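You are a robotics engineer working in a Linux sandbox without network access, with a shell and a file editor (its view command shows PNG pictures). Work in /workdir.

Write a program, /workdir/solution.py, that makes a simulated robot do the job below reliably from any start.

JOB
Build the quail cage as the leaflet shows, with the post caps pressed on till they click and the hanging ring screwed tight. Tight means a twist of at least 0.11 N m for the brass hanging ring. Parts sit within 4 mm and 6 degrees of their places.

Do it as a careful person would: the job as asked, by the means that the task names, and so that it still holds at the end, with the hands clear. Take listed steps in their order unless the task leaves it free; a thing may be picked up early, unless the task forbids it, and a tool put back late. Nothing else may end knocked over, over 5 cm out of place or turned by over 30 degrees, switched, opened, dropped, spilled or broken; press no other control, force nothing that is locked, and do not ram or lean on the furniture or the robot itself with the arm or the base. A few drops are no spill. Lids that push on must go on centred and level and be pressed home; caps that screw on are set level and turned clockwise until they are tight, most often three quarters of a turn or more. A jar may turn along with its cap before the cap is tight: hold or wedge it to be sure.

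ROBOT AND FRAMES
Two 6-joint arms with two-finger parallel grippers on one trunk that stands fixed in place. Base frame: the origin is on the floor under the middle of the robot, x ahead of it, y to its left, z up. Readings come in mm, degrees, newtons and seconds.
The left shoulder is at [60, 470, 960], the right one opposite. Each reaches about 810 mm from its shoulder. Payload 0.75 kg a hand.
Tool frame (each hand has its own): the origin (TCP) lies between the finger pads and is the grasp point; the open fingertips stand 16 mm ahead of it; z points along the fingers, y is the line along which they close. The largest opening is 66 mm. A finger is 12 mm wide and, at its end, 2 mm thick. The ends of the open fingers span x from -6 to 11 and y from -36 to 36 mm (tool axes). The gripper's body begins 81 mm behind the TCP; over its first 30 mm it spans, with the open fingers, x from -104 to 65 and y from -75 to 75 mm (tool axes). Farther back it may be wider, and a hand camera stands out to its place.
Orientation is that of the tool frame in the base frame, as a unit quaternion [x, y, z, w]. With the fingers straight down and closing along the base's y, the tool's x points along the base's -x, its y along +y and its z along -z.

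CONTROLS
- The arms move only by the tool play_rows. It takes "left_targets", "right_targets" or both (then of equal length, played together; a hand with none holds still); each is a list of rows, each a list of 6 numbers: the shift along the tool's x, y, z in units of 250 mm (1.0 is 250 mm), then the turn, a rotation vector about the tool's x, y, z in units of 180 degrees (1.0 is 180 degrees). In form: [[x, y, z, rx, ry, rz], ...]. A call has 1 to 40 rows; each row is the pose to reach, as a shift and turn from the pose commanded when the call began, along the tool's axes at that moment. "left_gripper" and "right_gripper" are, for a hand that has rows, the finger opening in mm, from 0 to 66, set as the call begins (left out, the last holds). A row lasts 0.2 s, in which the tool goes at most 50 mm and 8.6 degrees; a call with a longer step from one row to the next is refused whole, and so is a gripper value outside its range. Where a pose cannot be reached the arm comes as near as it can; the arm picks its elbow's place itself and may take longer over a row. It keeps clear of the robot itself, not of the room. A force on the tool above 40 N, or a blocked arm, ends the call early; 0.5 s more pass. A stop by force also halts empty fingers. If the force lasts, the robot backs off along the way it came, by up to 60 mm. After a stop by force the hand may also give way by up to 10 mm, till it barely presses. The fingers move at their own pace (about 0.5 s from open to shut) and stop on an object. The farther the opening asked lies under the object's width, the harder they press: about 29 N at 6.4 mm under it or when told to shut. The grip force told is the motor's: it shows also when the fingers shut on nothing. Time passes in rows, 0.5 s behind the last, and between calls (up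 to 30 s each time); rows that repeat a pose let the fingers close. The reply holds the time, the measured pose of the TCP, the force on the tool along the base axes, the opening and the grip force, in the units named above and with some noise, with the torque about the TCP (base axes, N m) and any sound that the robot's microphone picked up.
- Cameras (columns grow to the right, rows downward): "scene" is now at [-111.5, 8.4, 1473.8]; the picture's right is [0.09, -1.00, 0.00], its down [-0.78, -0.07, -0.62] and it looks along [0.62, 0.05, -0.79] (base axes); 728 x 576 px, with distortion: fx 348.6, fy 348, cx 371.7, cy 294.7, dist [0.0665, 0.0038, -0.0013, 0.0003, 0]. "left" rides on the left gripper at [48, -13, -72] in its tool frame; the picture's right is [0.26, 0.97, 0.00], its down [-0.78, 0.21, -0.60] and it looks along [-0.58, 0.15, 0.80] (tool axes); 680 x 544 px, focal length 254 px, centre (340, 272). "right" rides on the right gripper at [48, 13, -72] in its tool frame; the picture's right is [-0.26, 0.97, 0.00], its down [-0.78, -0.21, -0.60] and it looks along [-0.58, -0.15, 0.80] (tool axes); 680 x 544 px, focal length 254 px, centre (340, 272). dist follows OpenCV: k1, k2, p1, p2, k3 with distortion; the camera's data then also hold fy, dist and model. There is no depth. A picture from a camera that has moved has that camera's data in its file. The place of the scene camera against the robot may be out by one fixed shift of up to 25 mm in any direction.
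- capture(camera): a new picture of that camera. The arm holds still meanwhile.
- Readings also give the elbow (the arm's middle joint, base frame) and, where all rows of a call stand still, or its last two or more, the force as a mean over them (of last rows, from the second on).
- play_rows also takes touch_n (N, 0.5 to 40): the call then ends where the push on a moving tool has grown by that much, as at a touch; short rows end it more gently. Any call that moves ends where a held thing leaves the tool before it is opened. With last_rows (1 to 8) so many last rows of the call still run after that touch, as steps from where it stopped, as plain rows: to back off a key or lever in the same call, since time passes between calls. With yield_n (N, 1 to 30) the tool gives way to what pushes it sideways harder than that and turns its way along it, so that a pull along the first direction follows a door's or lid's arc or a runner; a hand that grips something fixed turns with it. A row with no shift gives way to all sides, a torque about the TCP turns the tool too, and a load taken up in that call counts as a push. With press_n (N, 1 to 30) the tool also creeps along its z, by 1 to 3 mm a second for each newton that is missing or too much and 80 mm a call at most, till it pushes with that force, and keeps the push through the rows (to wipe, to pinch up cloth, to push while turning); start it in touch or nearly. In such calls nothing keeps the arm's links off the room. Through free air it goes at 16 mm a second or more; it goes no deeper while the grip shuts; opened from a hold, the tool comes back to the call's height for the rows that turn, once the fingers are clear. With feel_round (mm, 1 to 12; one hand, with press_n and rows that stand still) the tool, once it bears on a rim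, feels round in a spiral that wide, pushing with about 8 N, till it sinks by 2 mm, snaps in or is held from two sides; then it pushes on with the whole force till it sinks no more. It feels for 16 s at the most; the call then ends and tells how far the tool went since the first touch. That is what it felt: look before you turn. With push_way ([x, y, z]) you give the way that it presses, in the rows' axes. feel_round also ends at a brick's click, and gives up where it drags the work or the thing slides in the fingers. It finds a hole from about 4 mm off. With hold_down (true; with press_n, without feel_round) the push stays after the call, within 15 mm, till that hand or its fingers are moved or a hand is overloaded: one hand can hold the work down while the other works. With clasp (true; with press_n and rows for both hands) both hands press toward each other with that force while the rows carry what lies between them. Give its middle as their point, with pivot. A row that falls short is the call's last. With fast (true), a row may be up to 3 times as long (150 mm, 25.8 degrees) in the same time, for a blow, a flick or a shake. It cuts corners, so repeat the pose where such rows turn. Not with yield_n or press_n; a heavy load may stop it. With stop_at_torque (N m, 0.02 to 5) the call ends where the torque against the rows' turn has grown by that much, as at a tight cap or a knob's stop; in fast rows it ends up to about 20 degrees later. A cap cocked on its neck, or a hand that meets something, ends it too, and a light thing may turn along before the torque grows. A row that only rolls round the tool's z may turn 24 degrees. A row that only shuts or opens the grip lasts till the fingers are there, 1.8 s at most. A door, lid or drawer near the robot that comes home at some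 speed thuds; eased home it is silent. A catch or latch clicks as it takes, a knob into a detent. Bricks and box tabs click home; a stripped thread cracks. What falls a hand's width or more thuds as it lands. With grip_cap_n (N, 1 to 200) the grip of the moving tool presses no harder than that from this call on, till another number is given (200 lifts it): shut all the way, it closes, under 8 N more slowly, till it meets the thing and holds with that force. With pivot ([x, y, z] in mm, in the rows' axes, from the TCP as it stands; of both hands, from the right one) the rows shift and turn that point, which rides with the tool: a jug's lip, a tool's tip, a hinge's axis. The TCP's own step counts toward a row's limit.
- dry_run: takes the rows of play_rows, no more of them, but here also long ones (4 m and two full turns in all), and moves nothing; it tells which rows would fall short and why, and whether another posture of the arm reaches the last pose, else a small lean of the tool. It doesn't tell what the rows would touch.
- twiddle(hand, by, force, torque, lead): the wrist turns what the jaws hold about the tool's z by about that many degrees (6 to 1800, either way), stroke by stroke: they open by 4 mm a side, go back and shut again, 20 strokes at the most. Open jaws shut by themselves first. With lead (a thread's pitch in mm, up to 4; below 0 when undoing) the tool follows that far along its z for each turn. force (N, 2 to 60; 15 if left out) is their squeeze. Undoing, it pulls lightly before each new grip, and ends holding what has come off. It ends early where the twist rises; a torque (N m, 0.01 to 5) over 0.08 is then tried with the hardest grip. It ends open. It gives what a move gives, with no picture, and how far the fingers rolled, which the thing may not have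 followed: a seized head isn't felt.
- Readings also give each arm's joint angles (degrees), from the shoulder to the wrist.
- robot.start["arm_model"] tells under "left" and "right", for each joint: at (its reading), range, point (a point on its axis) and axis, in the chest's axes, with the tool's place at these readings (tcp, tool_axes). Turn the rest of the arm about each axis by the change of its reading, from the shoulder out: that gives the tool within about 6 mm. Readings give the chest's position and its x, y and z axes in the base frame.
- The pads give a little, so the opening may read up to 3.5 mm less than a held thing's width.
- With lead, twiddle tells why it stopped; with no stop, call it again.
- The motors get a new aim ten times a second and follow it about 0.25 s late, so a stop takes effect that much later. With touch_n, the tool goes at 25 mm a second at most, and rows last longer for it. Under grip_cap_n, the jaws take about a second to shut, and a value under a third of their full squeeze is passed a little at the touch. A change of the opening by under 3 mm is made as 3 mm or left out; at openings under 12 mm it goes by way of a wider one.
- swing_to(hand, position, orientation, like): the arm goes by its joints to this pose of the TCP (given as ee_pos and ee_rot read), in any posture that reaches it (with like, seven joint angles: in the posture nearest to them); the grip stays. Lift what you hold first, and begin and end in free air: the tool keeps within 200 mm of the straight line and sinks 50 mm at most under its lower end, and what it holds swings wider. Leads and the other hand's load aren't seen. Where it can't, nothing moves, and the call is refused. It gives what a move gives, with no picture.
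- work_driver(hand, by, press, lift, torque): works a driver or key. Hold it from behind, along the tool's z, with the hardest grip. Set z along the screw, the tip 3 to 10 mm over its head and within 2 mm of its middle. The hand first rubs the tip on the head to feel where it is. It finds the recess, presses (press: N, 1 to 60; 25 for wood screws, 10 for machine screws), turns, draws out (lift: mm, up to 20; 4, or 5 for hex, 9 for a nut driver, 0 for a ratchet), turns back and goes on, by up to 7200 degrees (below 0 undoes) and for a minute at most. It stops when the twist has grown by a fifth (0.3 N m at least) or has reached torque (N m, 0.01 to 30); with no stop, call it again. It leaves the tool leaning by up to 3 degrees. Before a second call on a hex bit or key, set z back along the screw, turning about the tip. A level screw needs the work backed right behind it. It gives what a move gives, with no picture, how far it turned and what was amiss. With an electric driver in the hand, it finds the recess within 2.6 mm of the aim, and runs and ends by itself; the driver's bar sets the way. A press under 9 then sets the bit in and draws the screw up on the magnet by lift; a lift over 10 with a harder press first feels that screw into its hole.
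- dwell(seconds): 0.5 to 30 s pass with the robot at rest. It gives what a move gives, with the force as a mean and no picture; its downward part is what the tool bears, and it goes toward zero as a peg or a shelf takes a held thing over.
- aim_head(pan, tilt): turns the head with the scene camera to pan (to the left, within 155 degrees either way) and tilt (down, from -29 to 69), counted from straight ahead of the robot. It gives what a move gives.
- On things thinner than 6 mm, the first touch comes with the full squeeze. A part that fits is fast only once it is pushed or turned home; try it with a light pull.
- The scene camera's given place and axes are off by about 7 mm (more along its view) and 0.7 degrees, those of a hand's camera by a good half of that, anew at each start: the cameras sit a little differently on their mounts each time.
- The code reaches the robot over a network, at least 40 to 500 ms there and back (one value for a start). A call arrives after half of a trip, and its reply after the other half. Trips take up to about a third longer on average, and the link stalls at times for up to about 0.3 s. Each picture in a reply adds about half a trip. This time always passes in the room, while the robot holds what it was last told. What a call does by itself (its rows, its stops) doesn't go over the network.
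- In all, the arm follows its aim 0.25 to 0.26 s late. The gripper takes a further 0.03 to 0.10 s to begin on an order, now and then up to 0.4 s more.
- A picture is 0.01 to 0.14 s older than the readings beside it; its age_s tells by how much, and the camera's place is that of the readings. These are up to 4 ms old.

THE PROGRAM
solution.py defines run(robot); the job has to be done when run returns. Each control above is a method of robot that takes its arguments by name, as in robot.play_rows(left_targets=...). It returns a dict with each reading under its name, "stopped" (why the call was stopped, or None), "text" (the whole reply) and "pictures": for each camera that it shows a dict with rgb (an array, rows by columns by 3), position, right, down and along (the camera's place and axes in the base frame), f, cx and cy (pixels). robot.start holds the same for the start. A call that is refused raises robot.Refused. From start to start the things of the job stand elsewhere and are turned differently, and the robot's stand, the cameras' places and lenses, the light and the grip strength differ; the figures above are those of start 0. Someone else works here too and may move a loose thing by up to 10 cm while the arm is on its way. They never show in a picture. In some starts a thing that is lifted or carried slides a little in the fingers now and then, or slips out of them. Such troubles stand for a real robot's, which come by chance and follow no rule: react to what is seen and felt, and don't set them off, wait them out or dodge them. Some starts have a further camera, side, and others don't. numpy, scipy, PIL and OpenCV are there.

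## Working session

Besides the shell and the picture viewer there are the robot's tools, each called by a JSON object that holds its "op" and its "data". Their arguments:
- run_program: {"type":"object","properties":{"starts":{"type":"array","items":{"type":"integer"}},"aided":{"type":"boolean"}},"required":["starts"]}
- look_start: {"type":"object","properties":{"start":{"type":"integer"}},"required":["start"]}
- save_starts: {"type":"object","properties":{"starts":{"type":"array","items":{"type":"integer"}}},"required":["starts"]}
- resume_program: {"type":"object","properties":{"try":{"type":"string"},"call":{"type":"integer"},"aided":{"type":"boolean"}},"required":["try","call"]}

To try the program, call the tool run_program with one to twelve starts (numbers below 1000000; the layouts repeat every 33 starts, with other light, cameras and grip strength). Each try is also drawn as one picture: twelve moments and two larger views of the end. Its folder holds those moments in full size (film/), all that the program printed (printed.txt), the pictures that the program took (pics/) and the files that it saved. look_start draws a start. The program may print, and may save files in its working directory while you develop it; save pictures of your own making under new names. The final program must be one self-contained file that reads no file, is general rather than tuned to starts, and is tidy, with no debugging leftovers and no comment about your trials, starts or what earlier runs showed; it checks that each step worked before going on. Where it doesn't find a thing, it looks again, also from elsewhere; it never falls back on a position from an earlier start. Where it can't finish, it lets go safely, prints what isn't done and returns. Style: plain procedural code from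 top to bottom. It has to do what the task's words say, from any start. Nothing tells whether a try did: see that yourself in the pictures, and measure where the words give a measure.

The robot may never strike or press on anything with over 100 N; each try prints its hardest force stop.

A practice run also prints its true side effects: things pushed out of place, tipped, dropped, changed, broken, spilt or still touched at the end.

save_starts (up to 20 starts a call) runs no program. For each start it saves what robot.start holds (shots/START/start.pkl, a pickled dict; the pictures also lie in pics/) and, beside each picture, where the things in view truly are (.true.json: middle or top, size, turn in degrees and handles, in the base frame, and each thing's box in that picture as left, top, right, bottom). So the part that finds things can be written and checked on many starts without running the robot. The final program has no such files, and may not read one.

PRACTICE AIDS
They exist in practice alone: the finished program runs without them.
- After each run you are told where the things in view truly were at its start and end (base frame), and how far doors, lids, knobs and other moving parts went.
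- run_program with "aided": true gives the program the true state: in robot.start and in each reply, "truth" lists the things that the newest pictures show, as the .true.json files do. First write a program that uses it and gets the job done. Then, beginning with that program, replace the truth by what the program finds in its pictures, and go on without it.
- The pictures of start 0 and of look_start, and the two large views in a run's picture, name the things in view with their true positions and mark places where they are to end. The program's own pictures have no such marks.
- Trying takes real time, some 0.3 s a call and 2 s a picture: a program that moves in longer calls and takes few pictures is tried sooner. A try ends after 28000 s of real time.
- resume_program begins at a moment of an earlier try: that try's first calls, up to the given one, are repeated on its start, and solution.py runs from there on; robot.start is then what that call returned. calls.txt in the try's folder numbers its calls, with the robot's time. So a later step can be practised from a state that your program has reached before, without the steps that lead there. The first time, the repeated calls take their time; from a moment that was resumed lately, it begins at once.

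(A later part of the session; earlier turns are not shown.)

```bash
cd /workdir; cat src/h_job.py
```

```text
# ---------------------------------------------------------------- making room

def new_job(name, seats, entry, base="floor", mates=(), keys=((0, 0, 0),), hover=None, drops=(0,),
            play=(0.5, 0.5, 1, 0.5, 0.5, 1), suits=bool, push=5, fasten=None):
    """A part and where it is to go. seats() gives the poses that will do; entry is the height over the seat at
    which it meets its mates, with its points keys; it is carried in at the height hover and may be let go at the
    heights drops; play is how much it may then lie off its seat on the body base. suits(grasp) sifts the grasps,
    push is how far the arm may be driven beyond a part that sticks, and fasten(hand, job, seat) fixes it once it
    has been lowered."""
    return SimpleNamespace(name=name, seats=seats, entry=entry, base=base, mates=list(mates), keys=np.array(keys, float),
                           hover=hover or entry + 18, drops=drops, play=play, suits=suits, push=push, fasten=fasten,
                           grasps=None)


def spun(M, yaws):
    return [M @ flat(0, 0, 0, yaw) for yaw in yaws]


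def building_place():
    """Where both arms reach round the cage: between the racks, at the front edge of the table. The gate goes in
    with the left arm, so on the right half of the table the cage is turned with its front towards that arm."""
    racks, yaw = where("racks"), yaw_of(where("floor"))
    y = np.clip(90.0, racks[1, 3] - 35, racks[1, 3] + 60)
    yaws = [yaw + wrap(square - yaw) for square in ((180, 270) if y < 70 else (0, 90, 180, 270))]
    return flat(racks[0, 3] + 338, y, TABLE + FLOOR, min(yaws, key=lambda square: abs(square - yaw)))


def floor_way():
    """Poses of the floor from where it lies to the building place. It is turned in the middle of the lane."""
    floor, racks = where("floor"), where("racks")
    stops, twist = [floor, W.site], abs(wrap(yaw_of(W.site) - yaw_of(floor)))
    if twist > 8:
        square = yaw_of(floor) - wrap(yaw_of(floor) - yaw_of(W.site), 90)
        ahead = [(480, square), (385, square)] if abs(wrap(square - yaw_of(W.site))) > 1 else [(450, square)]
        ahead = [(x, yaw) for x, yaw in ahead if floor[0, 3] > racks[0, 3] + x + 20]
        if not ahead or abs(wrap(square - yaw_of(W.site))) > 1:
            ahead.append((385, yaw_of(W.site)))
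        stops[1:1] = [flat(racks[0, 3] + x, racks[1, 3] + 14, TABLE + FLOOR, yaw) for x, yaw in ahead]
    way = [floor]
    for a, b in zip(stops, stops[1:]):
        count = int(norm((b - a)[:3, 3]) / 22 + abs(wrap(yaw_of(b) - yaw_of(a))) / 7) + 1
        way += [between(a, b, k / count) for k in range(1, count + 1)]
    return way


def off_the_floor(point, poses):
    """Least distance of a point from the floor at these poses."""
    return min(norm(np.maximum(np.abs(carry(inv(M), point)[:2]) - 105, 0)) for M in poses)


def free_spots(name, near, wanted):
    """Wanted places on the table with room for a hand, the nearest to the point near first."""
    world, chosen = solids(without=name), []
    spots = carry(where("racks"), [(x, y, 0) for x in range(280, 600, 20) for y in range(-560, 590, 20)])
    spots[:, 2] = TABLE
    needed = np.array([(x, y, 16, 15) for x, y, _ in 34 * spokes(10)]
                      + [(0, 0, 21, 20), (0, 0, 56, 55), (0, 0, 110, 70), (0, 0, 170, 85)])
    for place in sorted(filter(wanted, spots), key=lambda place: norm(place - near)):
        if all(norm(place - other) > 45 for other in chosen) and gaps(world, needed + [*place, 0]).min() > 0:
            chosen.append(place)
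    return chosen


def distance_from(hand, point):
    return norm((point - SHOULDER[hand])[:2])


def own_side(hand, point, least=90):
    """Whether a point lies beside the cage on the side of this hand."""
    return SENSE[hand] * (W.site[1, 3] - point[1]) > 105 + least and distance_from(hand, point) < 620


def by_the_head(grasp):
    return grasp.pose[2, 2] < -0.5


def handy(name, hand, poses, suits):
    """The first of these poses of a part at which the hand can take it up well, in a grasp that suits."""
    world, job, costs = solids(without=name), SimpleNamespace(name=name, suits=suits), []
    for M in poses[:180]:
        grasps = [grasp for _, _, side, grasp, _ in ways_to_take(job, M) if side == hand]
        costs.append(min((awkwardness(hand, M @ grasp.taken, 35, hand_balls(hand, grasp.wide), world)
                          for grasp in grasps[:8:2]), default=np.inf))
        if len(costs) >= 60 and np.isfinite(costs).sum() > 15:
            break
    return [M for M, cost in zip(poses, costs) if cost < min(costs) + 0.45]


def from_above(grasp):
    return grasp.pose[2, 2] < -0.99


def lay_job(name, hand, near, wanted, suits):
    """Puts a small part on a free spot, so that the hand can take it again in a grasp that suits."""
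    rest = pose()
    if name not in WELLS and suits is not from_above:
        rests = spun(LYING[kind(name)], (0, 180) if name == "ring" else ROUND)
        rest = max(rests, key=lambda M: M[2, :2] @ where(name)[2, :2])
    seats = [flat(*place, yaw) @ rest for place in free_spots(name, near, wanted) for yaw in range(0, 360, 30)]
    return new_job(name, cache(lambda: seats[:60] if name in WELLS else handy(name, hand, seats, suits)), 0.0, base=None,
                   hover=35, play=(2, 2, 0.2, 0.2, 0.2, 5))


def side_job(name, hand, suits=by_the_head):
    """Lays a small part on the hand's side, out of the way of the floor."""
    way, least = floor_way(), 240 if name in WELLS else 380
    return lay_job(name, hand, where(name)[:3, 3] * [0.5, 1, 1] + [150, 0, 0], suits=suits, wanted=lambda place: (
        own_side(hand, place, 45 if name in WELLS else 90) and least < distance_from(hand, place) < 570
        and off_the_floor(place, way) > 50))


def middle_job(name, hand):
    """Lays a small part where the hand can take it over from the other one."""
    return lay_job(name, hand, np.array([300, 0, TABLE]), lambda place: distance_from(hand, place) < 650, bool)


def rescue_job(name):
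    """Brings a cap or the ring out of a far or narrow place."""
    hand = nearer_hand(name)
    job = lay_job(name, hand, where(name)[:3, 3], lambda place: distance_from(hand, place) < 540, bool)
    job.grasps = lambda: pinches(name, hand)
    return job


def down_job(hand):
    """Puts the held part on a free spot, upright if it nearly is, else as it hangs."""
    name, world = W.arm[hand].held, solids(without=hand)
    R = np.eye(3) if where(name)[2, 2] > 0.8 else where(name)[:3, :3]
    hull = W.shapes[kind(name)].hull
    rest = pose(-(hull @ R.T).min(0) * UP, R)
    spots = free_spots(name, where(name)[:3, 3], lambda place: 260 < distance_from(hand, place) < 560)[:10]
    seats = [flat(*place, yaw) @ rest for place in spots for yaw in range(0, 360, 30)]
    seats = [M for M in seats if gaps(world, np.c_[carry(lifted(M, 14), hull[::9]), np.full(len(hull[::9]), 12)]).min() > 0]
    return new_job(name, lambda: seats, 0.0, base=None, hover=35, drops=(0,) if name in PANELS else (0, 4, 8, 14),
                   play=(2, 2, 0.2, 0.2, 0.2, 5))


def nearer_hand(name):
    return min(HANDS, key=lambda hand: distance_from(hand, where(name)[:3, 3]))


def in_the_way(name):
    point = middle_ball(name, where(name))[0, :3]
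    return (off_the_floor(point, floor_way()[1:]) < min(off_the_floor(point, [where("floor")]) - 3, breadth(name) / 2 + 14)
            or off_the_floor(point, [W.site]) < (50 if name in WELLS else 75))


def clear_away(name, hand=None):
    """Takes a small part out of the floor's way, or to the side of a given hand. One that no hand can get at
    is left for later."""
    hunt([name], W.hints)
    if holder(name) or in_the_way(name) or hand and not own_side(hand, where(name)[:3, 3], 50):
        hands = [hand] if hand else sorted(HANDS, key=lambda side: side != nearer_hand(name))

        def stages():
            jobs = [side_job(name, side) for side in hands]
            seats = [seat for job in jobs for seat in job.seats()]
            jobs[0].seats = lambda: seats
            rescue = [rescue_job(name)] if name not in WELLS and in_the_way(name) else []
            return [jobs[0], middle_job(name, hands[0])] + rescue

        if holder(name) or any(map(plan, stages())):
            deliver(name, stages)


def pinch_floor(way):
    """The hand and grasp on the wood between two wells that take the floor farthest along its way."""
    world, options, wells = solids(without="floor"), [], np.array(list(WELLS.values()))
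    for a, b in zip(wells, np.roll(wells, 1, axis=0)):
        across, width = unit((b - a) * [1, 1, 0]), norm((b - a)[:2]) - a[2] - b[2]
        point, yaw = a * [1, 1, 0] + across * (a[2] + width / 2) - 9 * UP, np.degrees(np.arctan2(*across[1::-1]))
        for grasp in grasps_at([point], (yaw - 90, yaw + 90), range(0, 50, 8), 0, width, 16):
            for hand in HANDS:
                costs, on_tool = [], hand_balls(hand, grasp.wide)
                for M in way:
                    cost = awkwardness(hand, M @ grasp.pose, 10, on_tool, world)
                    if cost == np.inf:
                        break
                    costs.append(cost)
                if len(costs) > 1:
                    options.append((grasp.cost + max(costs) - 4 * len(costs) / len(way), hand, grasp))
    if not options:
        raise Trouble("no grasp moves the floor")
    return min(options, key=lambda option: option[0])[1:]


def floor_is_placed():
    return norm((where("floor") - W.site)[:2, 3]) < 7 and abs(wrap(yaw_of(where("floor")) - yaw_of(W.site))) < 4


def pull_floor(hand, grasp):
    """Draws the pinched floor along its way in short legs, as long as the pinch and the reach allow."""
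    world, on_tool = solids(without="floor"), hand_balls(hand, grasp.wide)
    for _ in range(12):
        hold = inv(where("floor")) @ where(hand)
        slip = yaw_of(hold @ inv(grasp.pose))
        if floor_is_placed() or abs(slip) > 12:
            return
        hold = pose([*hold[:2, 3], grasp.pose[2, 3] - 1.5], turn([0, 0, slip]) @ grasp.pose[:3, :3])
        tools = [M @ hold for M in floor_way()[1:4]]
        costs = [awkwardness(hand, tool, 10, on_tool, world) for tool in tools] + [np.inf]
        tools = tools[:costs.index(np.inf)]
        if not tools:
            return
        drive(hand, [backward(hand, tool) for tool in tools], 0.25, free=False)
        moved = where(hand) @ inv(hold)
        put("floor", None, flat(*moved[:2, 3], TABLE + FLOOR, yaw_of(moved)), [2, 2, 0.2, 0, 0, 3])
        if not spot("floor", [hand], NUDGE * [1, 1, 0, 0, 0, 1.5]):
            return


def draw_floor():
    """Pinches the wood between two wells and draws the floor to the building place."""
    for _ in range(12):
        hunt(["floor"], W.hints)
        if floor_is_placed():
            return
        hand, grasp = pinch_floor(floor_way())
        make_way(hand, [M @ grasp.pose for M in floor_way()])
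        travel(hand, reach(hand, where("floor") @ grasp.pose @ pose([0, 0, -BACK])), grasp.wide)
        if spot("floor", [hand], NUDGE):
            settle(hand, where("floor") @ grasp.pose @ pose([0, 0, -16]), TIPS, 1.5, 3)
            slide(hand, where("floor") @ grasp.pose, 0.2)
            set_fingers(hand, 0)
            if abs(W.arm[hand].opening - grasp.width) < 7:
                pull_floor(hand, grasp)
            set_fingers(hand, grasp.ajar)
            slide(hand, where(hand) @ pose([0, 0, -BACK]))
        if not spot("floor", [hand], 2 * NUDGE):
            lose("floor")
    raise Trouble("the floor does not come to the building place")


# ---------------------------------------------------------------- the steps of the leaflet

CATCH = 3.5  # a cap that is not yet pressed rests this high over the roof
STROKE_END = 160.0
THREAD = 800.0  # degrees that the ring turns at the least before it is down
TIGHT = 0.17  # N m, with a margin over the twist that the ring needs


def cup_job(name):
    x, y, _ = WELLS[name]
    return new_job(name, lambda: spun(where("floor") @ pose([x, y, -WELL_DEPTH]), ROUND), WELL_DEPTH,
                   mates=["floor"], hover=WELL_DEPTH + 36, drops=(0, 3, 6, 9))


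def post_job(name, corner):
    return new_job(name, lambda: spun(where("floor") @ pose(CORNER * QUARTERS[corner]), range(0, 360, 90)), TENON,
                   mates=["floor"], keys=[(0, 0, -TENON)], hover=TENON + 32, play=(0.3, 0.3, 1, 1, 1, 1.5), push=14)


def panel_job(name, corners, rest=0.0):
    """A panel is aimed between the posts' tops and, once in their grooves, between their feet."""
    posts = [W.post_at[corner] for corner in corners]

    def seats():
        above = where(name)[2, 3] > where("floor")[2, 3] + POST_TOP - 3
        a, b = (carry(where(post), [0, 0, POST_TOP * above]) for post in posts)
        yaw = np.degrees(np.arctan2(*(b - a)[1::-1]))
        return spun(flat(*(a + b)[:2] / 2, where("floor")[2, 3] + rest, yaw), (0, 180))

    return new_job(name, seats, POST_TOP - rest, mates=posts, keys=[(-78, 0, 0), (78, 0, 0)],
                   hover=PEG_TOP - rest + 15, drops=range(0, 70, 8), play=(0.7, 0.7, 2, 0.7, 0.3, 0.5), push=8)


def roof_job():
    posts = [W.post_at[corner] for corner in range(4)]

    def seats():
        floor = where("floor")
        pegs = carry(inv(floor), [carry(where(post), [0, 0, PEG_TOP]) for post in posts])
        twist = np.degrees(np.mean([cross(corner, peg)[2] for corner, peg in zip(QUARTERS, pegs)]) / (2 * CORNER))
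        return spun(floor @ flat(*pegs.mean(0)[:2], POST_TOP, twist), range(0, 360, 90))

    return new_job("roof", seats, PEG_TOP - POST_TOP, mates=posts, keys=CORNER * np.array(QUARTERS),
                   hover=PEG_TOP - POST_TOP + 33, play=(0.7, 0.7, 1, 0.3, 0.3, 0.4))


def place(job):
    deliver(job.name, lambda: [job])
    W.placed.append(job.name)


def place_cup(name):
    deliver(name, lambda: [cup_job(name), middle_job(name, nearer_hand(name))])
    W.placed.append(name)


def corner_point(corner):
    return carry(where("floor"), CORNER * QUARTERS[corner])


def place_post():
    """Puts the nearest post into the free socket that is hardest to reach."""
    name = next(post for post in POSTS if post not in W.placed)
    free = [corner for corner in range(4) if corner not in W.post_at]
    corner = max(free, key=lambda k: distance_from("right", corner_point(k)))
    place(post_job(name, corner))
    W.post_at[corner] = name


SIDES = {"left": (1, 2), "back": (0, 1), "right": (3, 0), "front": (2, 3)}


def place_wall(side):
    """Slides a wall in. The wall that is farthest off in its rack is kept for the side that suits it best."""
    walls = [name for name in PANELS[2:] if name not in W.placed]
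    if len(walls) > 1 and not any(map(holder, walls)):
        sides = list(SIDES)[list(SIDES).index(side):3]
        plans = [plan(panel_job(walls[-1], SIDES[other])) for other in sides]
        if np.argmin([choice.cost if choice else np.inf for choice in plans]) == 0:
            walls.reverse()
    place(panel_job(max(walls, key=lambda wall: holder(wall) is not None), SIDES[side]))


def hand_over(name, point, grasps):
    """Takes the best hand to above a part of the cage that stands upright at this point. Returns hand and grasp."""
    world, options = solids(without=name), []
    for grasp in grasps:
        tool = pose(point) @ grasp.pose
        for hand in HANDS:
            q = reach(hand, lifted(tool, 25))
            if q is not None:
                options.append((3 * grasp.cost + strain(q) + np.abs(q - angles(hand)).sum() / 600, hand, grasp, tool))
    for _, hand, grasp, tool in sorted(options, key=lambda option: option[0])[:80]:
        if awkwardness(hand, tool, 25, hand_balls(hand, grasp.wide), world) < 2:
            make_way(hand, [tool, lifted(tool, 25)])
            travel(hand, reach(hand, lifted(tool, 25)), grasp.wide)
            return hand, grasp
    raise Trouble(f"no hand gets over the {name}")


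def peg_point(corner):
    return carry(where(W.post_at[corner]), PEG_TOP * UP)


def lean_at(corner):
    """How far a post's peg stands beside its socket."""
    return (peg_point(corner) - corner_point(corner)) * [1, 1, 0]


def straighten(corner):
    """Sets a post upright by closing the fingers on its peg where that should be."""
    post, way = W.post_at[corner], unit(lean_at(corner))
    grasps = [grasp for grasp in W.grasps["peg"] if abs(grasp.pose[:3, 1] @ way) > 0.9]
    hand, grasp = hand_over(post, corner_point(corner), grasps)
    spot(post, [OTHER[hand], hand], NUDGE / 4)
    tool = pose(corner_point(corner)) @ grasp.pose
    slide(hand, tool, 0.2)
    settle(hand, tool, TIPS, 0.8, 3)
    set_fingers(hand, 0)
    set_fingers(hand, grasp.wide)
    slide(hand, lifted(tool, 30), free=False)
    shift(post, flat(*CORNER * QUARTERS[corner], yaw_of(inv(where("floor")) @ where(post))), [0.2, 0.2, 0.1, 1, 1, 1])


def pegs_fit():
    """Looks at the four pegs from above and tells whether they stand as the roof's holes do."""
    shaken(2)
    unseen = POSTS
    for count, hand in enumerate(sorted(HANDS, key=lambda side: distance_from(side, W.site[:3, 3])) * 2):
        pegs = {post: carry(where(post), PEG_TOP * UP) for post in POSTS}
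        subjects = {post: subject_at([peg], pose(peg), [3, 3, 1, 1, 1, 1]) for post, peg in pegs.items()}
        watch(hand, subjects, [other_balls(hand)], {}, count > 1)
        shares = look([hand], landmarks(), ["floor"])
        unseen = [post for post in unseen if not found(shares[post], 0.5)]
        if count and not unseen:
            break
    holes = carry(roof_job().seats()[0], CORNER * np.array(QUARTERS))
    return all(norm((peg_point(corner) - holes[corner])[:2]) < 2 for corner in range(4))


def place_roof():
    """Sets upright the posts that the panels have pushed aside, and lays the roof on."""
    for _ in range(3 if known("roof") and W.bodies["roof"].parent is None else 0):
        if pegs_fit():
            break
        leans = [norm(lean_at(corner)) for corner in range(4)]
        for corner in np.argsort(leans)[::-1]:
            if leans[corner] > 0.6 * max(leans):
                straighten(corner)
    place(roof_job())


def cap_job(name, corner):
    """Sets a cap on its peg, as far as it goes without force."""
    post, rest = W.post_at[corner], POST_TOP + ROOF_PLATE + CATCH
    return new_job(name, lambda: spun(pose(carry(where(post), [0, 0, rest])), ROUND), PEG_TOP - rest, base=post,
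                   mates=[post], hover=PEG_TOP - rest + 21, play=(0.5, 0.5, 1.5, 1, 1, 1), suits=by_the_head)


def press_cap(job):
    """Presses on a cap, harder and harder, until it clicks. From above it mirrors the wood, so the hand aims by the
    cage."""
    name = job.name
    hand, grasp = hand_over(name, where(name)[:3, 3], W.grasps["presser"])
    spot("roof", [OTHER[hand], hand], NUDGE / 4)
    tool = pose(where(name)[:3, 3]) @ grasp.pose
    settle(hand, lifted(tool, 8), TIPS, 0.8, 4)
    slide(hand, tool, 0.2, free=False)
    tips = []
    for force in range(6, 61, 6):
        if W.clicks > 0 or not press(hand, tool, force) or W.reply[hand + "_force"][2] > 36:
            break
        tips.append(carry(where(hand), TIPS[0]))
        if norm((tips[-1] - tips[0]) / [3, 3, 7]) > 1.1:  # sliding off
            break
    press(hand, tool, 0)
    slide(hand, lifted(tool, 25), 0.2, grasp.ajar, free=False)
    anchor(hand)
    shaken(1)
    if W.clicks < 1 and not inspect(hand, job, [0.3, 0.3, 2, 0.5, 0.5, 0]):
        lose(name)


def cap_costs(corner):
    """For each hand, how awkward it is to put a cap on at this corner."""
    job, world = cap_job(CAPS[0], corner), solids()
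    grasps = grasps_at([(0, 0, 12)], [0], [48], 48, 20.5, 11)
    return {hand: min(9, *(drop_for(hand, grasp, job, seat, world)[0] for grasp in grasps for seat in job.seats()))
            for hand in HANDS}


def place_cap():
    """Puts the handiest cap on the bare peg that most needs one of the hands."""
    costs = {corner: cap_costs(corner) for corner in range(4) if corner not in W.capped}
    corner = max(costs, key=lambda k: abs(costs[k]["left"] - costs[k]["right"]))
    caps = [cap for cap in CAPS if cap not in W.placed]
    hunt(caps, W.hints)

    def trouble(cap):
        if holder(cap) or W.bodies[cap].parent == W.post_at[corner]:
            return -1
        choice = plan(cap_job(cap, corner))
        return choice.cost if choice else 10 + min(
            costs[corner][hand] + distance_from(hand, where(cap)[:3, 3]) / 100 for hand in HANDS)

    name = min(caps, key=trouble)
    hand = min(HANDS, key=lambda side: costs[corner][side] + distance_from(side, where(name)[:3, 3]) / 100)
    for _ in range(4):
        if W.clicks < 1:
            deliver(name, lambda: [cap_job(name, corner), side_job(name, hand), middle_job(name, hand),
                                   rescue_job(name)])
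        if W.clicks < 1:
            press_cap(cap_job(name, corner))
    if W.clicks < 1:
        print(f"Not done: the {name} was pressed on, but no click was heard")
    W.placed.append(name)
    W.capped.append(corner)
    W.clicks = 0


def roll_to(hand, angle, step, **options):
    """Rolls the tool about its own axis alone; angle is the wrist's, counted clockwise from above."""
    aim = W.arm[hand].aim
    last = np.r_[aim[:5], SENSE[hand] * angle]
    count = int(abs(last[5] - aim[5]) / step) + 1
    return play(hand, [aim + (last - aim) * k / count for k in range(1, count + 1)] + [last], at_once=40, **options)


def wrist_angle(hand):
    return SENSE[hand] * W.arm[hand].q[5]


def stroke(hand, seat, sense):
    """Grips the ring on its stud anew, well clear of the knob, and turns it by up to half a turn, clockwise for the
    sense 1. Returns the angle, and whether the ring resisted."""
    arm = W.arm[hand]
    set_fingers(hand, 52)
    if sense * wrist_angle(hand) > STROKE_END - 140:
        roll_to(hand, wrist_angle(hand) - sense * 180, 8)
    tool = seat @ flat(0, 0, 4, yaw_of(inv(seat) @ where(hand) @ inv(arm.grasp.pose))) @ arm.grasp.pose
    slide(hand, tool, free=False)
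    settle(hand, tool, TIPS, 0.7, 3)
    set_fingers(hand, 0)
    if not 19 < arm.opening < 24.5:
        raise Trouble("the fingers missed the ring on its stud")
    press(hand, tool, 4)
    start = sense * wrist_angle(hand)
    free = roll_to(hand, sense * min(start + 185, STROKE_END), 5, stop_at_torque=TIGHT if sense > 0 else 3 * TIGHT)
    if not free and "torque" not in W.reply["stopped"]:
        raise Trouble("the hand is overloaded at the ring")
    return sense * wrist_angle(hand) - start, not free


def screw_on(hand, job, seat):
    """Turns a ring that has found its stud clockwise until it resists, also at once in a fresh grip. If that comes
    too early for the thread, the ring is turned back and started anew."""
    if height_over("ring", seat) > job.entry - 3:
        return False
    make_way(hand, spun(where(hand), range(0, 360, 45)))
    turned, stalls, restarted = 0.0, 0, False
    for _ in range(30):
        angle, resisted = stroke(hand, seat, 1)
        turned, stalls = turned + angle, resisted * (1 + stalls * (angle < 25))
        if stalls >= 2 and turned > THREAD or stalls == 4 and restarted:
            W.fastened.append("ring")
            return True
        if stalls == 4:
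            for _ in range(int(turned / 180) + 2):
                stroke(hand, seat, -1)
            turned, stalls, restarted = 0.0, 0, True
    raise Trouble("the ring does not get tight")


def ring_job(hand):
    """Where the arm cannot stand straight over the stud, the ring is set on leaning as little as it can."""
    def stud(lean):
        top = carry(where("roof"), KNOB_TOP * UP)
        return pose(top, turn(lean * unit(cross(UP, SHOULDER[hand] - top))))

    entry = STUD_TOP - KNOB_TOP
    upside_down = pose([0, 0, 19], pointing(0, 0))
    lean = next((lean for lean in np.arange(0, 6, 0.5)
                 if reach(hand, lifted(stud(lean), entry + 15) @ upside_down) is not None), 6)
    return new_job("ring", lambda: spun(stud(lean), ROUND), entry, base="roof", mates=["roof"], hover=entry + 12,
                   play=(0.5, 0.5, 2, 1, 1, 5), push=4, fasten=screw_on, suits=from_above)


def place_ring():
    """Stands the ring on the table, takes it from above and screws it on."""
    hand = nearer_hand("roof")
    deliver("ring", lambda: [ring_job(hand), side_job("ring", hand, from_above), side_job("ring", hand),
                             middle_job("ring", hand), rescue_job("ring")])
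    W.placed.append("ring")
```

```bash
cd /workdir; cat src/g_handle.py
```

```text
# ---------------------------------------------------------------- planning grasps

ROUND = range(0, 360, 15)
BACK = 45.0  # the length of the straight approach


def grasps_at(points, yaws, tilts, best_tilt, width, depth=9.0, rolls=(0, 180), cost=0.0, leans=(0,), pad=PAD_X,
              slack=18):
    """Grasps: tool poses in a part's frame, with their costs. The pads meet the points depth ahead of the TCP.
    A grasp may be taken with a lean to the side; the part then swings into line with the pads. The fingers come
    opened wide, need room for the opening girth, and leave ajar."""
    return [SimpleNamespace(pose=pose(point, R) @ pose([-pad, 0, -depth]), point=point, width=width, least=width - 5,
                            taken=pose(point, turn(lean * flat(0, 0, 0, yaw)[:3, 0]) @ R) @ pose([-pad, 0, -depth]),
                            wide=min(width + slack, 66), girth=min(width + slack, 66), ajar=min(width + 13, 66),
                            cost=cost + abs(tilt - best_tilt) / 60 + abs(point[0]) / 40 + abs(lean) / 12)
            for point in np.array(points, float) for yaw in yaws for tilt in tilts for lean in leans
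            for R in [pointing(yaw, tilt, roll) for roll in rolls]]


def make_grasps():
    """The grasps for each kind of part. Deep ones cost least, as a part may slide in the fingers."""
    grasps = {name: grasps_at([(0, 0, 14)], ROUND, (0, 10, 18, 24, 36), 0, 2 * r, leans=(0, -9, 9))
              + grasps_at([(0, 0, 24)], ROUND, (0, 10, 18, 24, 36, 48), 0, 2 * r, cost=1.2, leans=(0, -9, 9))
              + grasps_at([(0, 0, 24)], range(0, 360, 10), (44, 50, 56), 0, 2 * r, cost=2, slack=10)
              + grasps_at([(0, 0, 16)], ROUND, (60, 75, 90), 60, 2 * r, cost=3) for name, r in CUP_RADIUS.items()}
    grasps["post"] = [grasp for below, depth, cost in ((34, 6, 0), (22, 6, 0.3), (50, 10, 1.5)) for grasp in grasps_at(
        [(0, 0, POST_TOP - below)], range(0, 360, 90), range(0, 100, 10), 20, 22, depth, cost=cost)]
    for grasp in grasps["post"]:
        grasp.cost += 0.5 * (grasp.pose[2, 0] > 0.2)  # from above, the camera does not see the post's foot
    for name, h in PANEL_HEIGHT.items():
        grasps[name] = [grasp for depth, cost in ((-8, 0), (-2, 0.3), (11, 1.1))
                        for grasp in grasps_at([(x, 0, h - 6) for x in (0, -16, 16, -32, 32)], (0, 180),
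                                               range(0, 70, 10), 0, 6, depth, cost=cost, leans=(0, -6, 6, -12, 12))]
    grasps["roof"] = grasps_at([(0, 0, 61)], ROUND, range(0, 90, 10), 0, 25, 6)
    grasps["cap"] = (grasps_at([(0, 0, 12)], ROUND, range(0, 141, 8), 48, 20.5, 11)
                     + grasps_at([(0, 0, 15.5)], ROUND, [90], 90, 31.5, 10, (90, 270), 1.5))
    grasps["ring"] = (grasps_at([(0, 0, EYE_MIDDLE)], (90, 270), range(54, 141, 6), 64, 2 * (EYE + WIRE), 12)
                      + grasps_at([(0, 0, 7)], (90, 270), range(60, 141, 10), 105, 2 * BARREL[0], 10, cost=0.3)
                      + grasps_at([(0, 0, 9)], (0, 180), (0,), 0, 2 * BARREL[0], 10, (0,), pad=0.7))
    grasps["presser"] = [grasp for yaw in ROUND for tilt in range(0, 36, 6) for grasp in grasps_at(
        [carry(flat(0, 0, 25.5, yaw), [-tilt / 10, 0, 0])], [yaw], [tilt], -10, 12.5, 16, (90, 270), slack=0)]
    grasps["peg"] = grasps_at([(0, 0, POST_TOP + 11)], ROUND, range(0, 60, 10), 0, 9.6, 10, range(0, 360, 90), slack=28)
    grasps["peg"] = [grasp for grasp in grasps["peg"] if abs(grasp.pose[2, 1]) < 0.4]
    return grasps


def pinches(name, hand):
    """Shallow, narrow grasps from all sides, for a cap or the ring that lies where the proper ones have no room.
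    The best are those that meet the part with the middle of both pads."""
    M, world, grasps = where(name), solids(without=name), []
    points = carry(M, [(0, 0, z) for z in ((6, 10, EYE_MIDDLE) if name == "ring" else (8, 12, 15, 18))])
    for grasp in grasps_at(points, range(0, 360, 10), range(0, 57, 7), 0, 0, 12.5, leans=(0, -10, 10, -20, 20)):
        if reach(hand, grasp.taken) is not None:
            x, y, z = carry(inv(grasp.taken) @ M, W.shapes[kind(name)].hull).T
            near, miss = (np.abs(x - PAD_X) < 9) & (z < 19), np.hypot(np.abs(x - PAD_X).clip(1.5) - 1.5, z.clip(12) - 12)
            ends = y[near].min(), y[near].max()
            tool, width = grasp.taken @ pose([0, np.mean(ends), 0]), np.ptp(ends)
            balls = hand_balls(hand, width + 8)
            gap = gaps(world, np.c_[carry(tool, balls[:, :3]), balls[:, 3]]).min()
            cost = 0.4 * sum(miss[near & (np.abs(y - end) < 0.15)].min() for end in ends) + 0.5 * max(2 - gap, 0)
            grasps.append(SimpleNamespace(pose=inv(M) @ tool, taken=inv(M) @ tool, point=carry(inv(M) @ tool, TIPS[0]),
                                          width=width, least=12, wide=width + 8, girth=width - 6, ajar=width + 13, cost=cost))
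    return grasps


def awkwardness(hand, tool, rise, on_tool, world, open_world=None):
    """The cost of working at a tool pose, coming along the fingers and leaving upward or the reverse."""
    poses = [tool, lifted(tool, rise), lifted(tool, rise / 2)] + [tool @ pose([0, 0, -d]) for d in (BACK, 15, 30)]
    postures, gap = [], 25.0
    for M in poses:
        postures.append(reach(hand, M))
        if postures[-1] is None or np.abs(postures[-1] - postures[0]).max() > 75:
            return np.inf
    for k, q in enumerate(postures):
        gap = min(gap, room(hand, q, on_tool, world if k in (1, 2) or open_world is None else open_world))
        if gap < 1.0:
            return np.inf
    return max(map(strain, postures)) + max(1 - gap / 10, 0)


def drop_for(hand, grasp, job, seat, world):
    """The cost of bringing a part in this grasp to a seat, and the least height over it to let go at."""
    tool, on_tool = seat @ grasp.pose, hand_balls(hand, grasp.ajar)
    q, options = reach(hand, lifted(tool, job.hover)), [(np.inf, 0)]
    for drop in job.drops if q is not None else ():
        if drop / 30 < min(options)[0]:
            options.append((awkwardness(hand, lifted(tool, drop), job.hover - drop, on_tool, world) + drop / 30, drop))
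    return (*min(options), q)


def seat_for(hand, grasp, job, world, start, memory):
    """The cheapest seat for a part that is brought from the posture start: cost, the seat's number, and the
    height to let go at. For screwing, the wrist is best wound back."""
    options = [(np.inf, 0, 0)]
    for k, seat in enumerate(job.seats()):
        key = hand, grasp.ajar, np.rint(seat @ grasp.pose * [20, 20, 20, 0.5]).astype(int).tobytes()
        if key not in memory:
            memory[key] = drop_for(hand, grasp, job, seat, world)
        cost, drop, q = memory[key]
        if cost < np.inf:
            way = (SENSE[hand] * q[5] + 171) / 100 if job.fasten is screw_on else np.abs(q - start).sum() / 1200
            options.append((cost + way, k, drop))
    return min(options)


def ways_to_take(job, M, grasps=None):
    """The hands and grasps, cheapest first, that may take a part lying at the pose M, judged by reach alone."""
    options = []
    for grasp in filter(job.suits, grasps or W.grasps[kind(job.name)]):
        tool = M @ grasp.taken
        if abs(tool[2, 1]) < 0.4 and tool[2, 2] < 0.02:
            failures = sum(np.trace(tool[:3, :3].T @ R) > 2.85 for R in W.failed.get(job.name, ()))
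            cost, postures = grasp.cost + 3 * abs(tool[2, 1]) + failures, [(hand, reach(hand, tool)) for hand in HANDS]
            options += [(cost + strain(q), cost, hand, grasp, q) for hand, q in postures if q is not None]
    return sorted(options, key=lambda option: option[0])


def rise_of(name):
    """How far a part is lifted straight up to come free."""
    return 45 if name in PANELS else 35


def plan(job):
    """The best hand and grasp for taking a part to one of the job's seats, or None."""
    name, best, memory = job.name, None, {}
    M, world, open_world = where(name), solids(without=name), solids()
    for least, cost, hand, grasp, q in ways_to_take(job, M, job.grasps and job.grasps()):
        if best and least > best.cost - 0.25:
            break
        cost += awkwardness(hand, M @ grasp.taken, rise_of(name), hand_balls(hand, grasp.girth), world,
                            world if name in CAPS + ["ring"] else open_world)
        if cost < (best.cost if best else np.inf):
            placing, seat, drop = seat_for(hand, grasp, job, world, q, memory)
            if cost + placing < (best.cost if best else np.inf):
                best = SimpleNamespace(cost=cost + placing, hand=hand, grasp=grasp, seat=seat, drop=drop)
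    return best


# ---------------------------------------------------------------- taking and setting down

def landmarks():
    """The parts by which the cage is told, the plainest first."""
    return [name for name in W.placed if known(name) and name in ["roof", *WELLS, *POSTS]] + ["floor"]


def shaken(share):
    """Allows for the cage sliding on the table, and for its posts and roof shifting in their play."""
    for name in landmarks():
        if name == "floor":
            loosen(name, share * np.array([2.8, 2.8, 0, 0, 0, 1.4]))
        elif name not in WELLS:
            loosen(name, share * np.array([0.1, 0.1, 0.1, 0.7, 0.7, 0.5] if name in POSTS else [1, 1, 0.3, 0.1, 0.1, 0.4]))


def spot(name, cameras, spread):
    """Looks at a part, and at the cage if the part is on it or both cameras look. Tells whether the part was seen."""
    loosen(name, spread)
    names = [name]
    if len(cameras) > 1 or "floor" in family_line(name):
        shaken(0.15)
        names = list(dict.fromkeys(landmarks() + names))
    suspects = [body for body in dict.fromkeys(["floor", name]) if body in names and W.bodies[body].parent != "racks"]
    return found(look(cameras, names, suspects)[name])


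def note_rest(name, parent, M):
    """Remembers a pose at which a part may be found if it gets lost."""
    W.rests[name] = [(parent, inv(where(parent)) @ M)] + W.rests.get(name, [])[:1]


def lose(name):
    """Forgets where a part is, and looks for it in the last pictures."""
    note_rest(name, W.bodies[name].parent, where(name))
    W.hints, W.bodies[name].present = [where(name)[:3, 3]], False
    W.hints += discover(W.pics[-1], [name])


def take(name, hand, grasp):
    """Closes the fingers, which stand open before the part, on it."""
    arm = W.arm[hand]
    for distance in (BACK, 22):
        if distance < BACK:
            slide(hand, where(name) @ grasp.taken @ pose([0, 0, -distance]))
        loose = W.bodies[name].parent is None
        if not spot(name, [hand], NUDGE if loose else NUDGE / 2) and loose:
            lose(name)
            raise Trouble(f"the {name} is not where it was")
    tool = where(name) @ grasp.taken
    W.failed[name] = W.failed.get(name, []) + [tool[:3, :3]]  # till the part has been delivered
    settle(hand, tool @ pose([0, 0, -16]), TIPS, 1.5, 2)
    slide(hand, tool, 0.2)
    if settle(hand, tool, TIPS, 0.9, 3) > 4:
        raise Trouble(f"the {hand} hand does not get at the {name}")
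    set_fingers(hand, 0)
    if not max(grasp.least, 2) < arm.opening < grasp.width + 4:
        lose(name)
        raise Trouble(f"the fingers missed the {name}")
    note_rest(name, W.bodies[name].parent, where(name))
    arm.home, local = W.rests[name][0], inv(where(hand)) @ where(name)
    point, across = carry(local, grasp.point), local[:3, :3] @ grasp.pose[:3, 1]
    R = turn(np.degrees(cross(across, np.array([0, 1.0, 0])))) @ local[:3, :3]
    arm.held, arm.grasp = name, grasp
    put(name, hand, pose(point * [1, 0, 1] - R @ grasp.point, R), [1, 0.4, 1, 1, 1.5, 1])


def grasp_in(hand):
    """The grasp as the hand has it now."""
    return SimpleNamespace(pose=inv(where(W.arm[hand].held)) @ where(hand), ajar=W.arm[hand].grasp.ajar)


def post_observer(hand, job, grasp, number, drop, afresh=False):
    """Takes the other hand to where it will see the part go in."""
    seat = job.seats()[number]
    poses = [lifted(seat, job.entry + 7), lifted(seat, job.hover), lifted(seat, drop), where(job.name)]
    tools = [M @ grasp.pose for M in poses]
    postures = [backward(hand, tool) for tool in tools + [tools[2] @ pose([0, 0, -BACK])]]
    busy = [arm_balls(hand, q, hand_balls(hand, grasp.ajar)) for q in postures if q is not None]
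    keys = carry(lifted(seat, job.entry), job.keys)
    subjects = {mate: subject_at(keys[[norm(keys - where(mate)[:3, 3], axis=1).argmin()]], where(mate),
                                 [1.5, 1.5, 1, 0.5, 0.5, 0.7]) for mate in job.mates}
    subjects[job.name] = subject_at(keys, tools[0], [1.5, 1.5, 1.5, 0.5, 2.5, 0.5])
    watch(OTHER[hand], subjects, busy or [other_balls(OTHER[hand])], {job.name: poses[0]}, afresh)


def check_grip(hand):
    if W.arm[hand].opening < 2:
        raise Trouble(f"the {W.arm[hand].held} has slipped out")


def fetch(job, choice):
    name, hand, grasp = job.name, choice.hand, choice.grasp
    tool = where(name) @ grasp.taken
    make_way(hand, [tool, tool @ pose([0, 0, -BACK]), lifted(tool, rise_of(name))])
    travel(hand, reach(hand, tool @ pose([0, 0, -BACK])), grasp.wide)
    if job.mates:
        post_observer(hand, job, grasp, choice.seat, choice.drop)
    take(name, hand, grasp)
    W.arm[hand].job = job
    if not has_entered(job):
        slide(hand, lifted(where(hand), rise_of(name)), 0.2, free=False)


def tool_for(hand, seat):
    """The tool pose that has the held part at the seat."""
    return seat @ grasp_in(hand).pose


def height_over(name, seat):
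    return where(name)[2, 3] - seat[2, 3]


def lower(hand, job, seat, end):
    """Lowers the held part in steps to the height end over its seat. Returns the height at which it came to rest."""
    height = min(height_over(job.name, seat), job.entry + 5)
    for _ in range(24):
        rest = height_over(job.name, seat)
        if rest < end + 0.8 or rest - height > (job.push if rest < job.entry - 3 else 5):
            break
        step = 20 if rest < job.entry - 10 and rest - height < 3 else 3.5
        height = max(height - step, min(height - 2.5, end + 1))
        slide(hand, tool_for(hand, lifted(seat, height)), 0.2, free=height > job.entry + 1)
    return height_over(job.name, seat)


def sight(hand, job, number, drop, afresh):
    """Looks at the held part and its mates, from further sides until the other hand's camera has seen them."""
    for count in range(3 if job.mates else 1):
        check_grip(hand)
        if job.mates and (afresh or count):
            post_observer(hand, job, grasp_in(hand), number, drop, afresh=True)
        spot(job.name, [OTHER[hand], hand] if job.mates else [hand], SLIP * 0.7)
        seen = sum(found(best_share(mate), 0.4) for mate in job.mates)
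        if job.mates and found(W.shares[OTHER[hand]][job.name]) and 2 * seen >= len(job.mates):
            return


def carry_over(hand, job):
    """Carries the held part to above the best seat. Returns the seat's number and the height to let go at."""
    check_grip(hand)
    spot(job.name, [hand], SLIP)
    world = solids(without=job.name)
    if has_entered(job):
        return nearest_seat(job), drop_for(hand, grasp_in(hand), job, job.seats()[nearest_seat(job)], world)[1]
    cost, number, drop = seat_for(hand, grasp_in(hand), job, world, angles(hand), {})
    if cost == np.inf:
        cost, number, drop = seat_for(hand, W.arm[hand].grasp, job, world, angles(hand), {})
    goal = reach(hand, tool_for(hand, lifted(job.seats()[number], job.hover))) if cost < np.inf else None
    if goal is None:
        raise Trouble(f"the {job.name} cannot be brought to its place")
    tool = tool_for(hand, lifted(job.seats()[number], drop))
    make_way(hand, [forward(hand, goal), tool, tool @ pose([0, 0, -BACK])])
    travel(hand, goal)
    return number, drop


def go_on(hand, job, number, drop):
    """Looks whether a wide part has entered at all of its keys, as it may just have swung in the fingers, and if so
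    lowers it on. Returns its height."""
    loosen(job.name, SLIP)
    sight(hand, job, number, drop, False)
    seat = job.seats()[number]
    miss = carry(where(job.name), job.keys) - carry(seat, job.keys)
    if miss[:, 2].max() > job.entry - 5 or norm(miss[:, :2], axis=1).max() > 6:
        return job.entry
    return lower(hand, job, seat, drop)


def set_down(hand, job):
    """Carries the held part to a seat and lowers it in. What has gone in deep is never pulled out again, as the
    cage would come along. Returns the seat's number."""
    name, wide = job.name, len(job.keys) > 1
    number, drop = carry_over(hand, job)
    note_rest(name, job.base, job.seats()[number])
    sight(hand, job, number, drop, False)
    for count in range(6):
        rest = height_over(name, job.seats()[number])
        if job.mates and rest > job.entry - 1:
            if not W.arm[hand].anchored or count:
                anchor(hand)
            slide(hand, tool_for(hand, lifted(job.seats()[number], job.entry + 7)))
        if job.mates:
            sight(hand, job, number, drop, count in (2, 4))
        seat, keys = job.seats()[number], carry(inv(grasp_in(hand).pose), job.keys)
        cost, least, _ = drop_for(hand, grasp_in(hand), job, seat, solids(without=name))
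        drop = least if cost < np.inf else drop
        if rest > job.entry - 1:
            settle(hand, tool_for(hand, lifted(seat, job.entry + 5)), keys, 0.8 if job.mates else 2, 4)
        rest = lower(hand, job, seat, max(drop, job.entry - 11) if wide and rest > job.entry - 7 else drop)
        if wide and rest < job.entry - 3:
            rest = go_on(hand, job, number, drop)
        deep = rest < job.entry - 14
        down = rest < drop + (3 if job.mates else 12) or deep and (rest < 60 or count > 1)
        if job.fasten(hand, job, seat) if job.fasten else down:
            return nearest_seat(job) if job.fasten else number
        clearance = 1 if deep else job.entry + 10 - (carry(where(name), job.keys) - carry(seat, job.keys))[:, 2].min()
        slide(hand, lifted(where(hand), clearance), 0.2, free=False)
        shaken(1)
        loosen(name, SLIP + 0.5)
    raise Trouble(f"the {name} does not go into its place")


def inspect(hand, job, spread):
    """Looks, if need be from further sides, whether a part that this hand has let go lies where it is thought to."""
    name, other = job.name, OTHER[hand]
    if not job.mates:
        return spot(name, [hand], spread)
    for count in range(3):
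        if count:
            subject = subject_at(carry(where(name), job.keys), where(name), [2, 2, 4, 1, 1, 1])
            watch(other, {name: subject}, [other_balls(other)], {}, True)
        spot(name, [other, hand], spread)
        if found(W.shares[other][name] if name in PANELS else best_share(name), 0.5):
            return True
    return found(best_share(name), 0.6)


def let_go(hand, job, seat):
    """Opens the fingers, draws them back and looks whether the part has stayed."""
    arm, name = W.arm[hand], job.name
    set_fingers(hand, max(arm.grasp.ajar, arm.opening + 8))
    arm.held = None
    put(name, job.base, inv(where(job.base)) @ seat, job.play)
    slide(hand, where(hand) @ pose([0, 0, -BACK]), free=False)
    anchor(hand)
    shaken(1 if job.mates else 0)
    if name not in W.fastened and not inspect(hand, job, np.multiply(job.play, 0.5)):
        lose(name)
        hunt([name], W.hints)


def nearest_seat(job):
    return np.argmin([norm(turn_of(seat[:3, :3] @ where(job.name)[:3, :3].T)) for seat in job.seats()])


def misfit(job):
    """How far (mm) the part is off the nearest of its seats: to the side, and in height."""
    points = np.vstack([job.keys, job.keys[0] + 30 * UP])
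    misses = [np.abs(carry(where(job.name), points) - carry(seat, points)) for seat in job.seats()]
    miss = min(misses, key=np.sum)
    return norm(miss[:, :2], axis=1).max(), miss[:, 2].max()


def has_entered(job):
    """Whether a part is on its way into its mates."""
    return bool(job.mates) and np.less(misfit(job), (8, job.entry - 1)).all()


def bring(job, choice):
    """Takes a part and sets it down on one of the job's seats."""
    if not holder(job.name):
        fetch(job, choice)
    hand = holder(job.name)
    number = set_down(hand, job)
    let_go(hand, job, job.seats()[number])


def push_home(job):
    """Takes hold of a part that has stuck on its way in, and pushes it on."""
    seat, top = job.seats()[nearest_seat(job)], where(job.name)
    rest = height_over(job.name, seat)
    choice = plan(SimpleNamespace(**{**vars(job), "seats": lambda: [seat], "hover": rest + 1,
                                     "drops": [drop for drop in job.drops if drop < rest - 3]}))
    if choice:
        hand, tool = choice.hand, top @ choice.grasp.taken @ pose([0, 0, -BACK])
        make_way(hand, [tool, top @ choice.grasp.taken, seat @ choice.grasp.pose])
        travel(hand, reach(hand, tool), choice.grasp.wide)
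        take(job.name, hand, choice.grasp)
        W.arm[hand].job = job
        lower(hand, job, seat, choice.drop - 3)
        let_go(hand, job, seat)


def sits(job):
    """Whether a part is in its seat. If it has only gone in part of the way, it is pushed home first."""
    if holder(job.name) or not job.mates:
        return False
    for allowed in (3.5, 6):
        aside, height = misfit(job)
        if aside < 6 and allowed < height < job.entry - 2 and not job.fasten:
            push_home(job)
    aside, height = misfit(job)
    return job.name in W.fastened if job.fasten else aside < 6 and height < max(7, job.entry - 14)


def deliver(name, stages):
    """Does the first of the jobs that stages() gives. The later ones lay the part so that earlier ones can be done."""
    allowed = 9
    for _ in range(5):
        hunt([name], W.hints)
        jobs = stages()
        if sits(jobs[0]):
            return
        for rank, job in enumerate(jobs[:allowed]):
            choice = None if holder(name) else plan(job)
            if choice or holder(name) and job.suits(W.arm[holder(name)].grasp) and rank == W.rank:
                break
        else:
            break
        W.rank, allowed = rank, max(rank, 1)
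        bring(job, choice)
        W.failed.pop(name, None)
        if rank == 0 and not job.mates:
            return
    raise Trouble(f"no grasp brings the {name} to its place")
```

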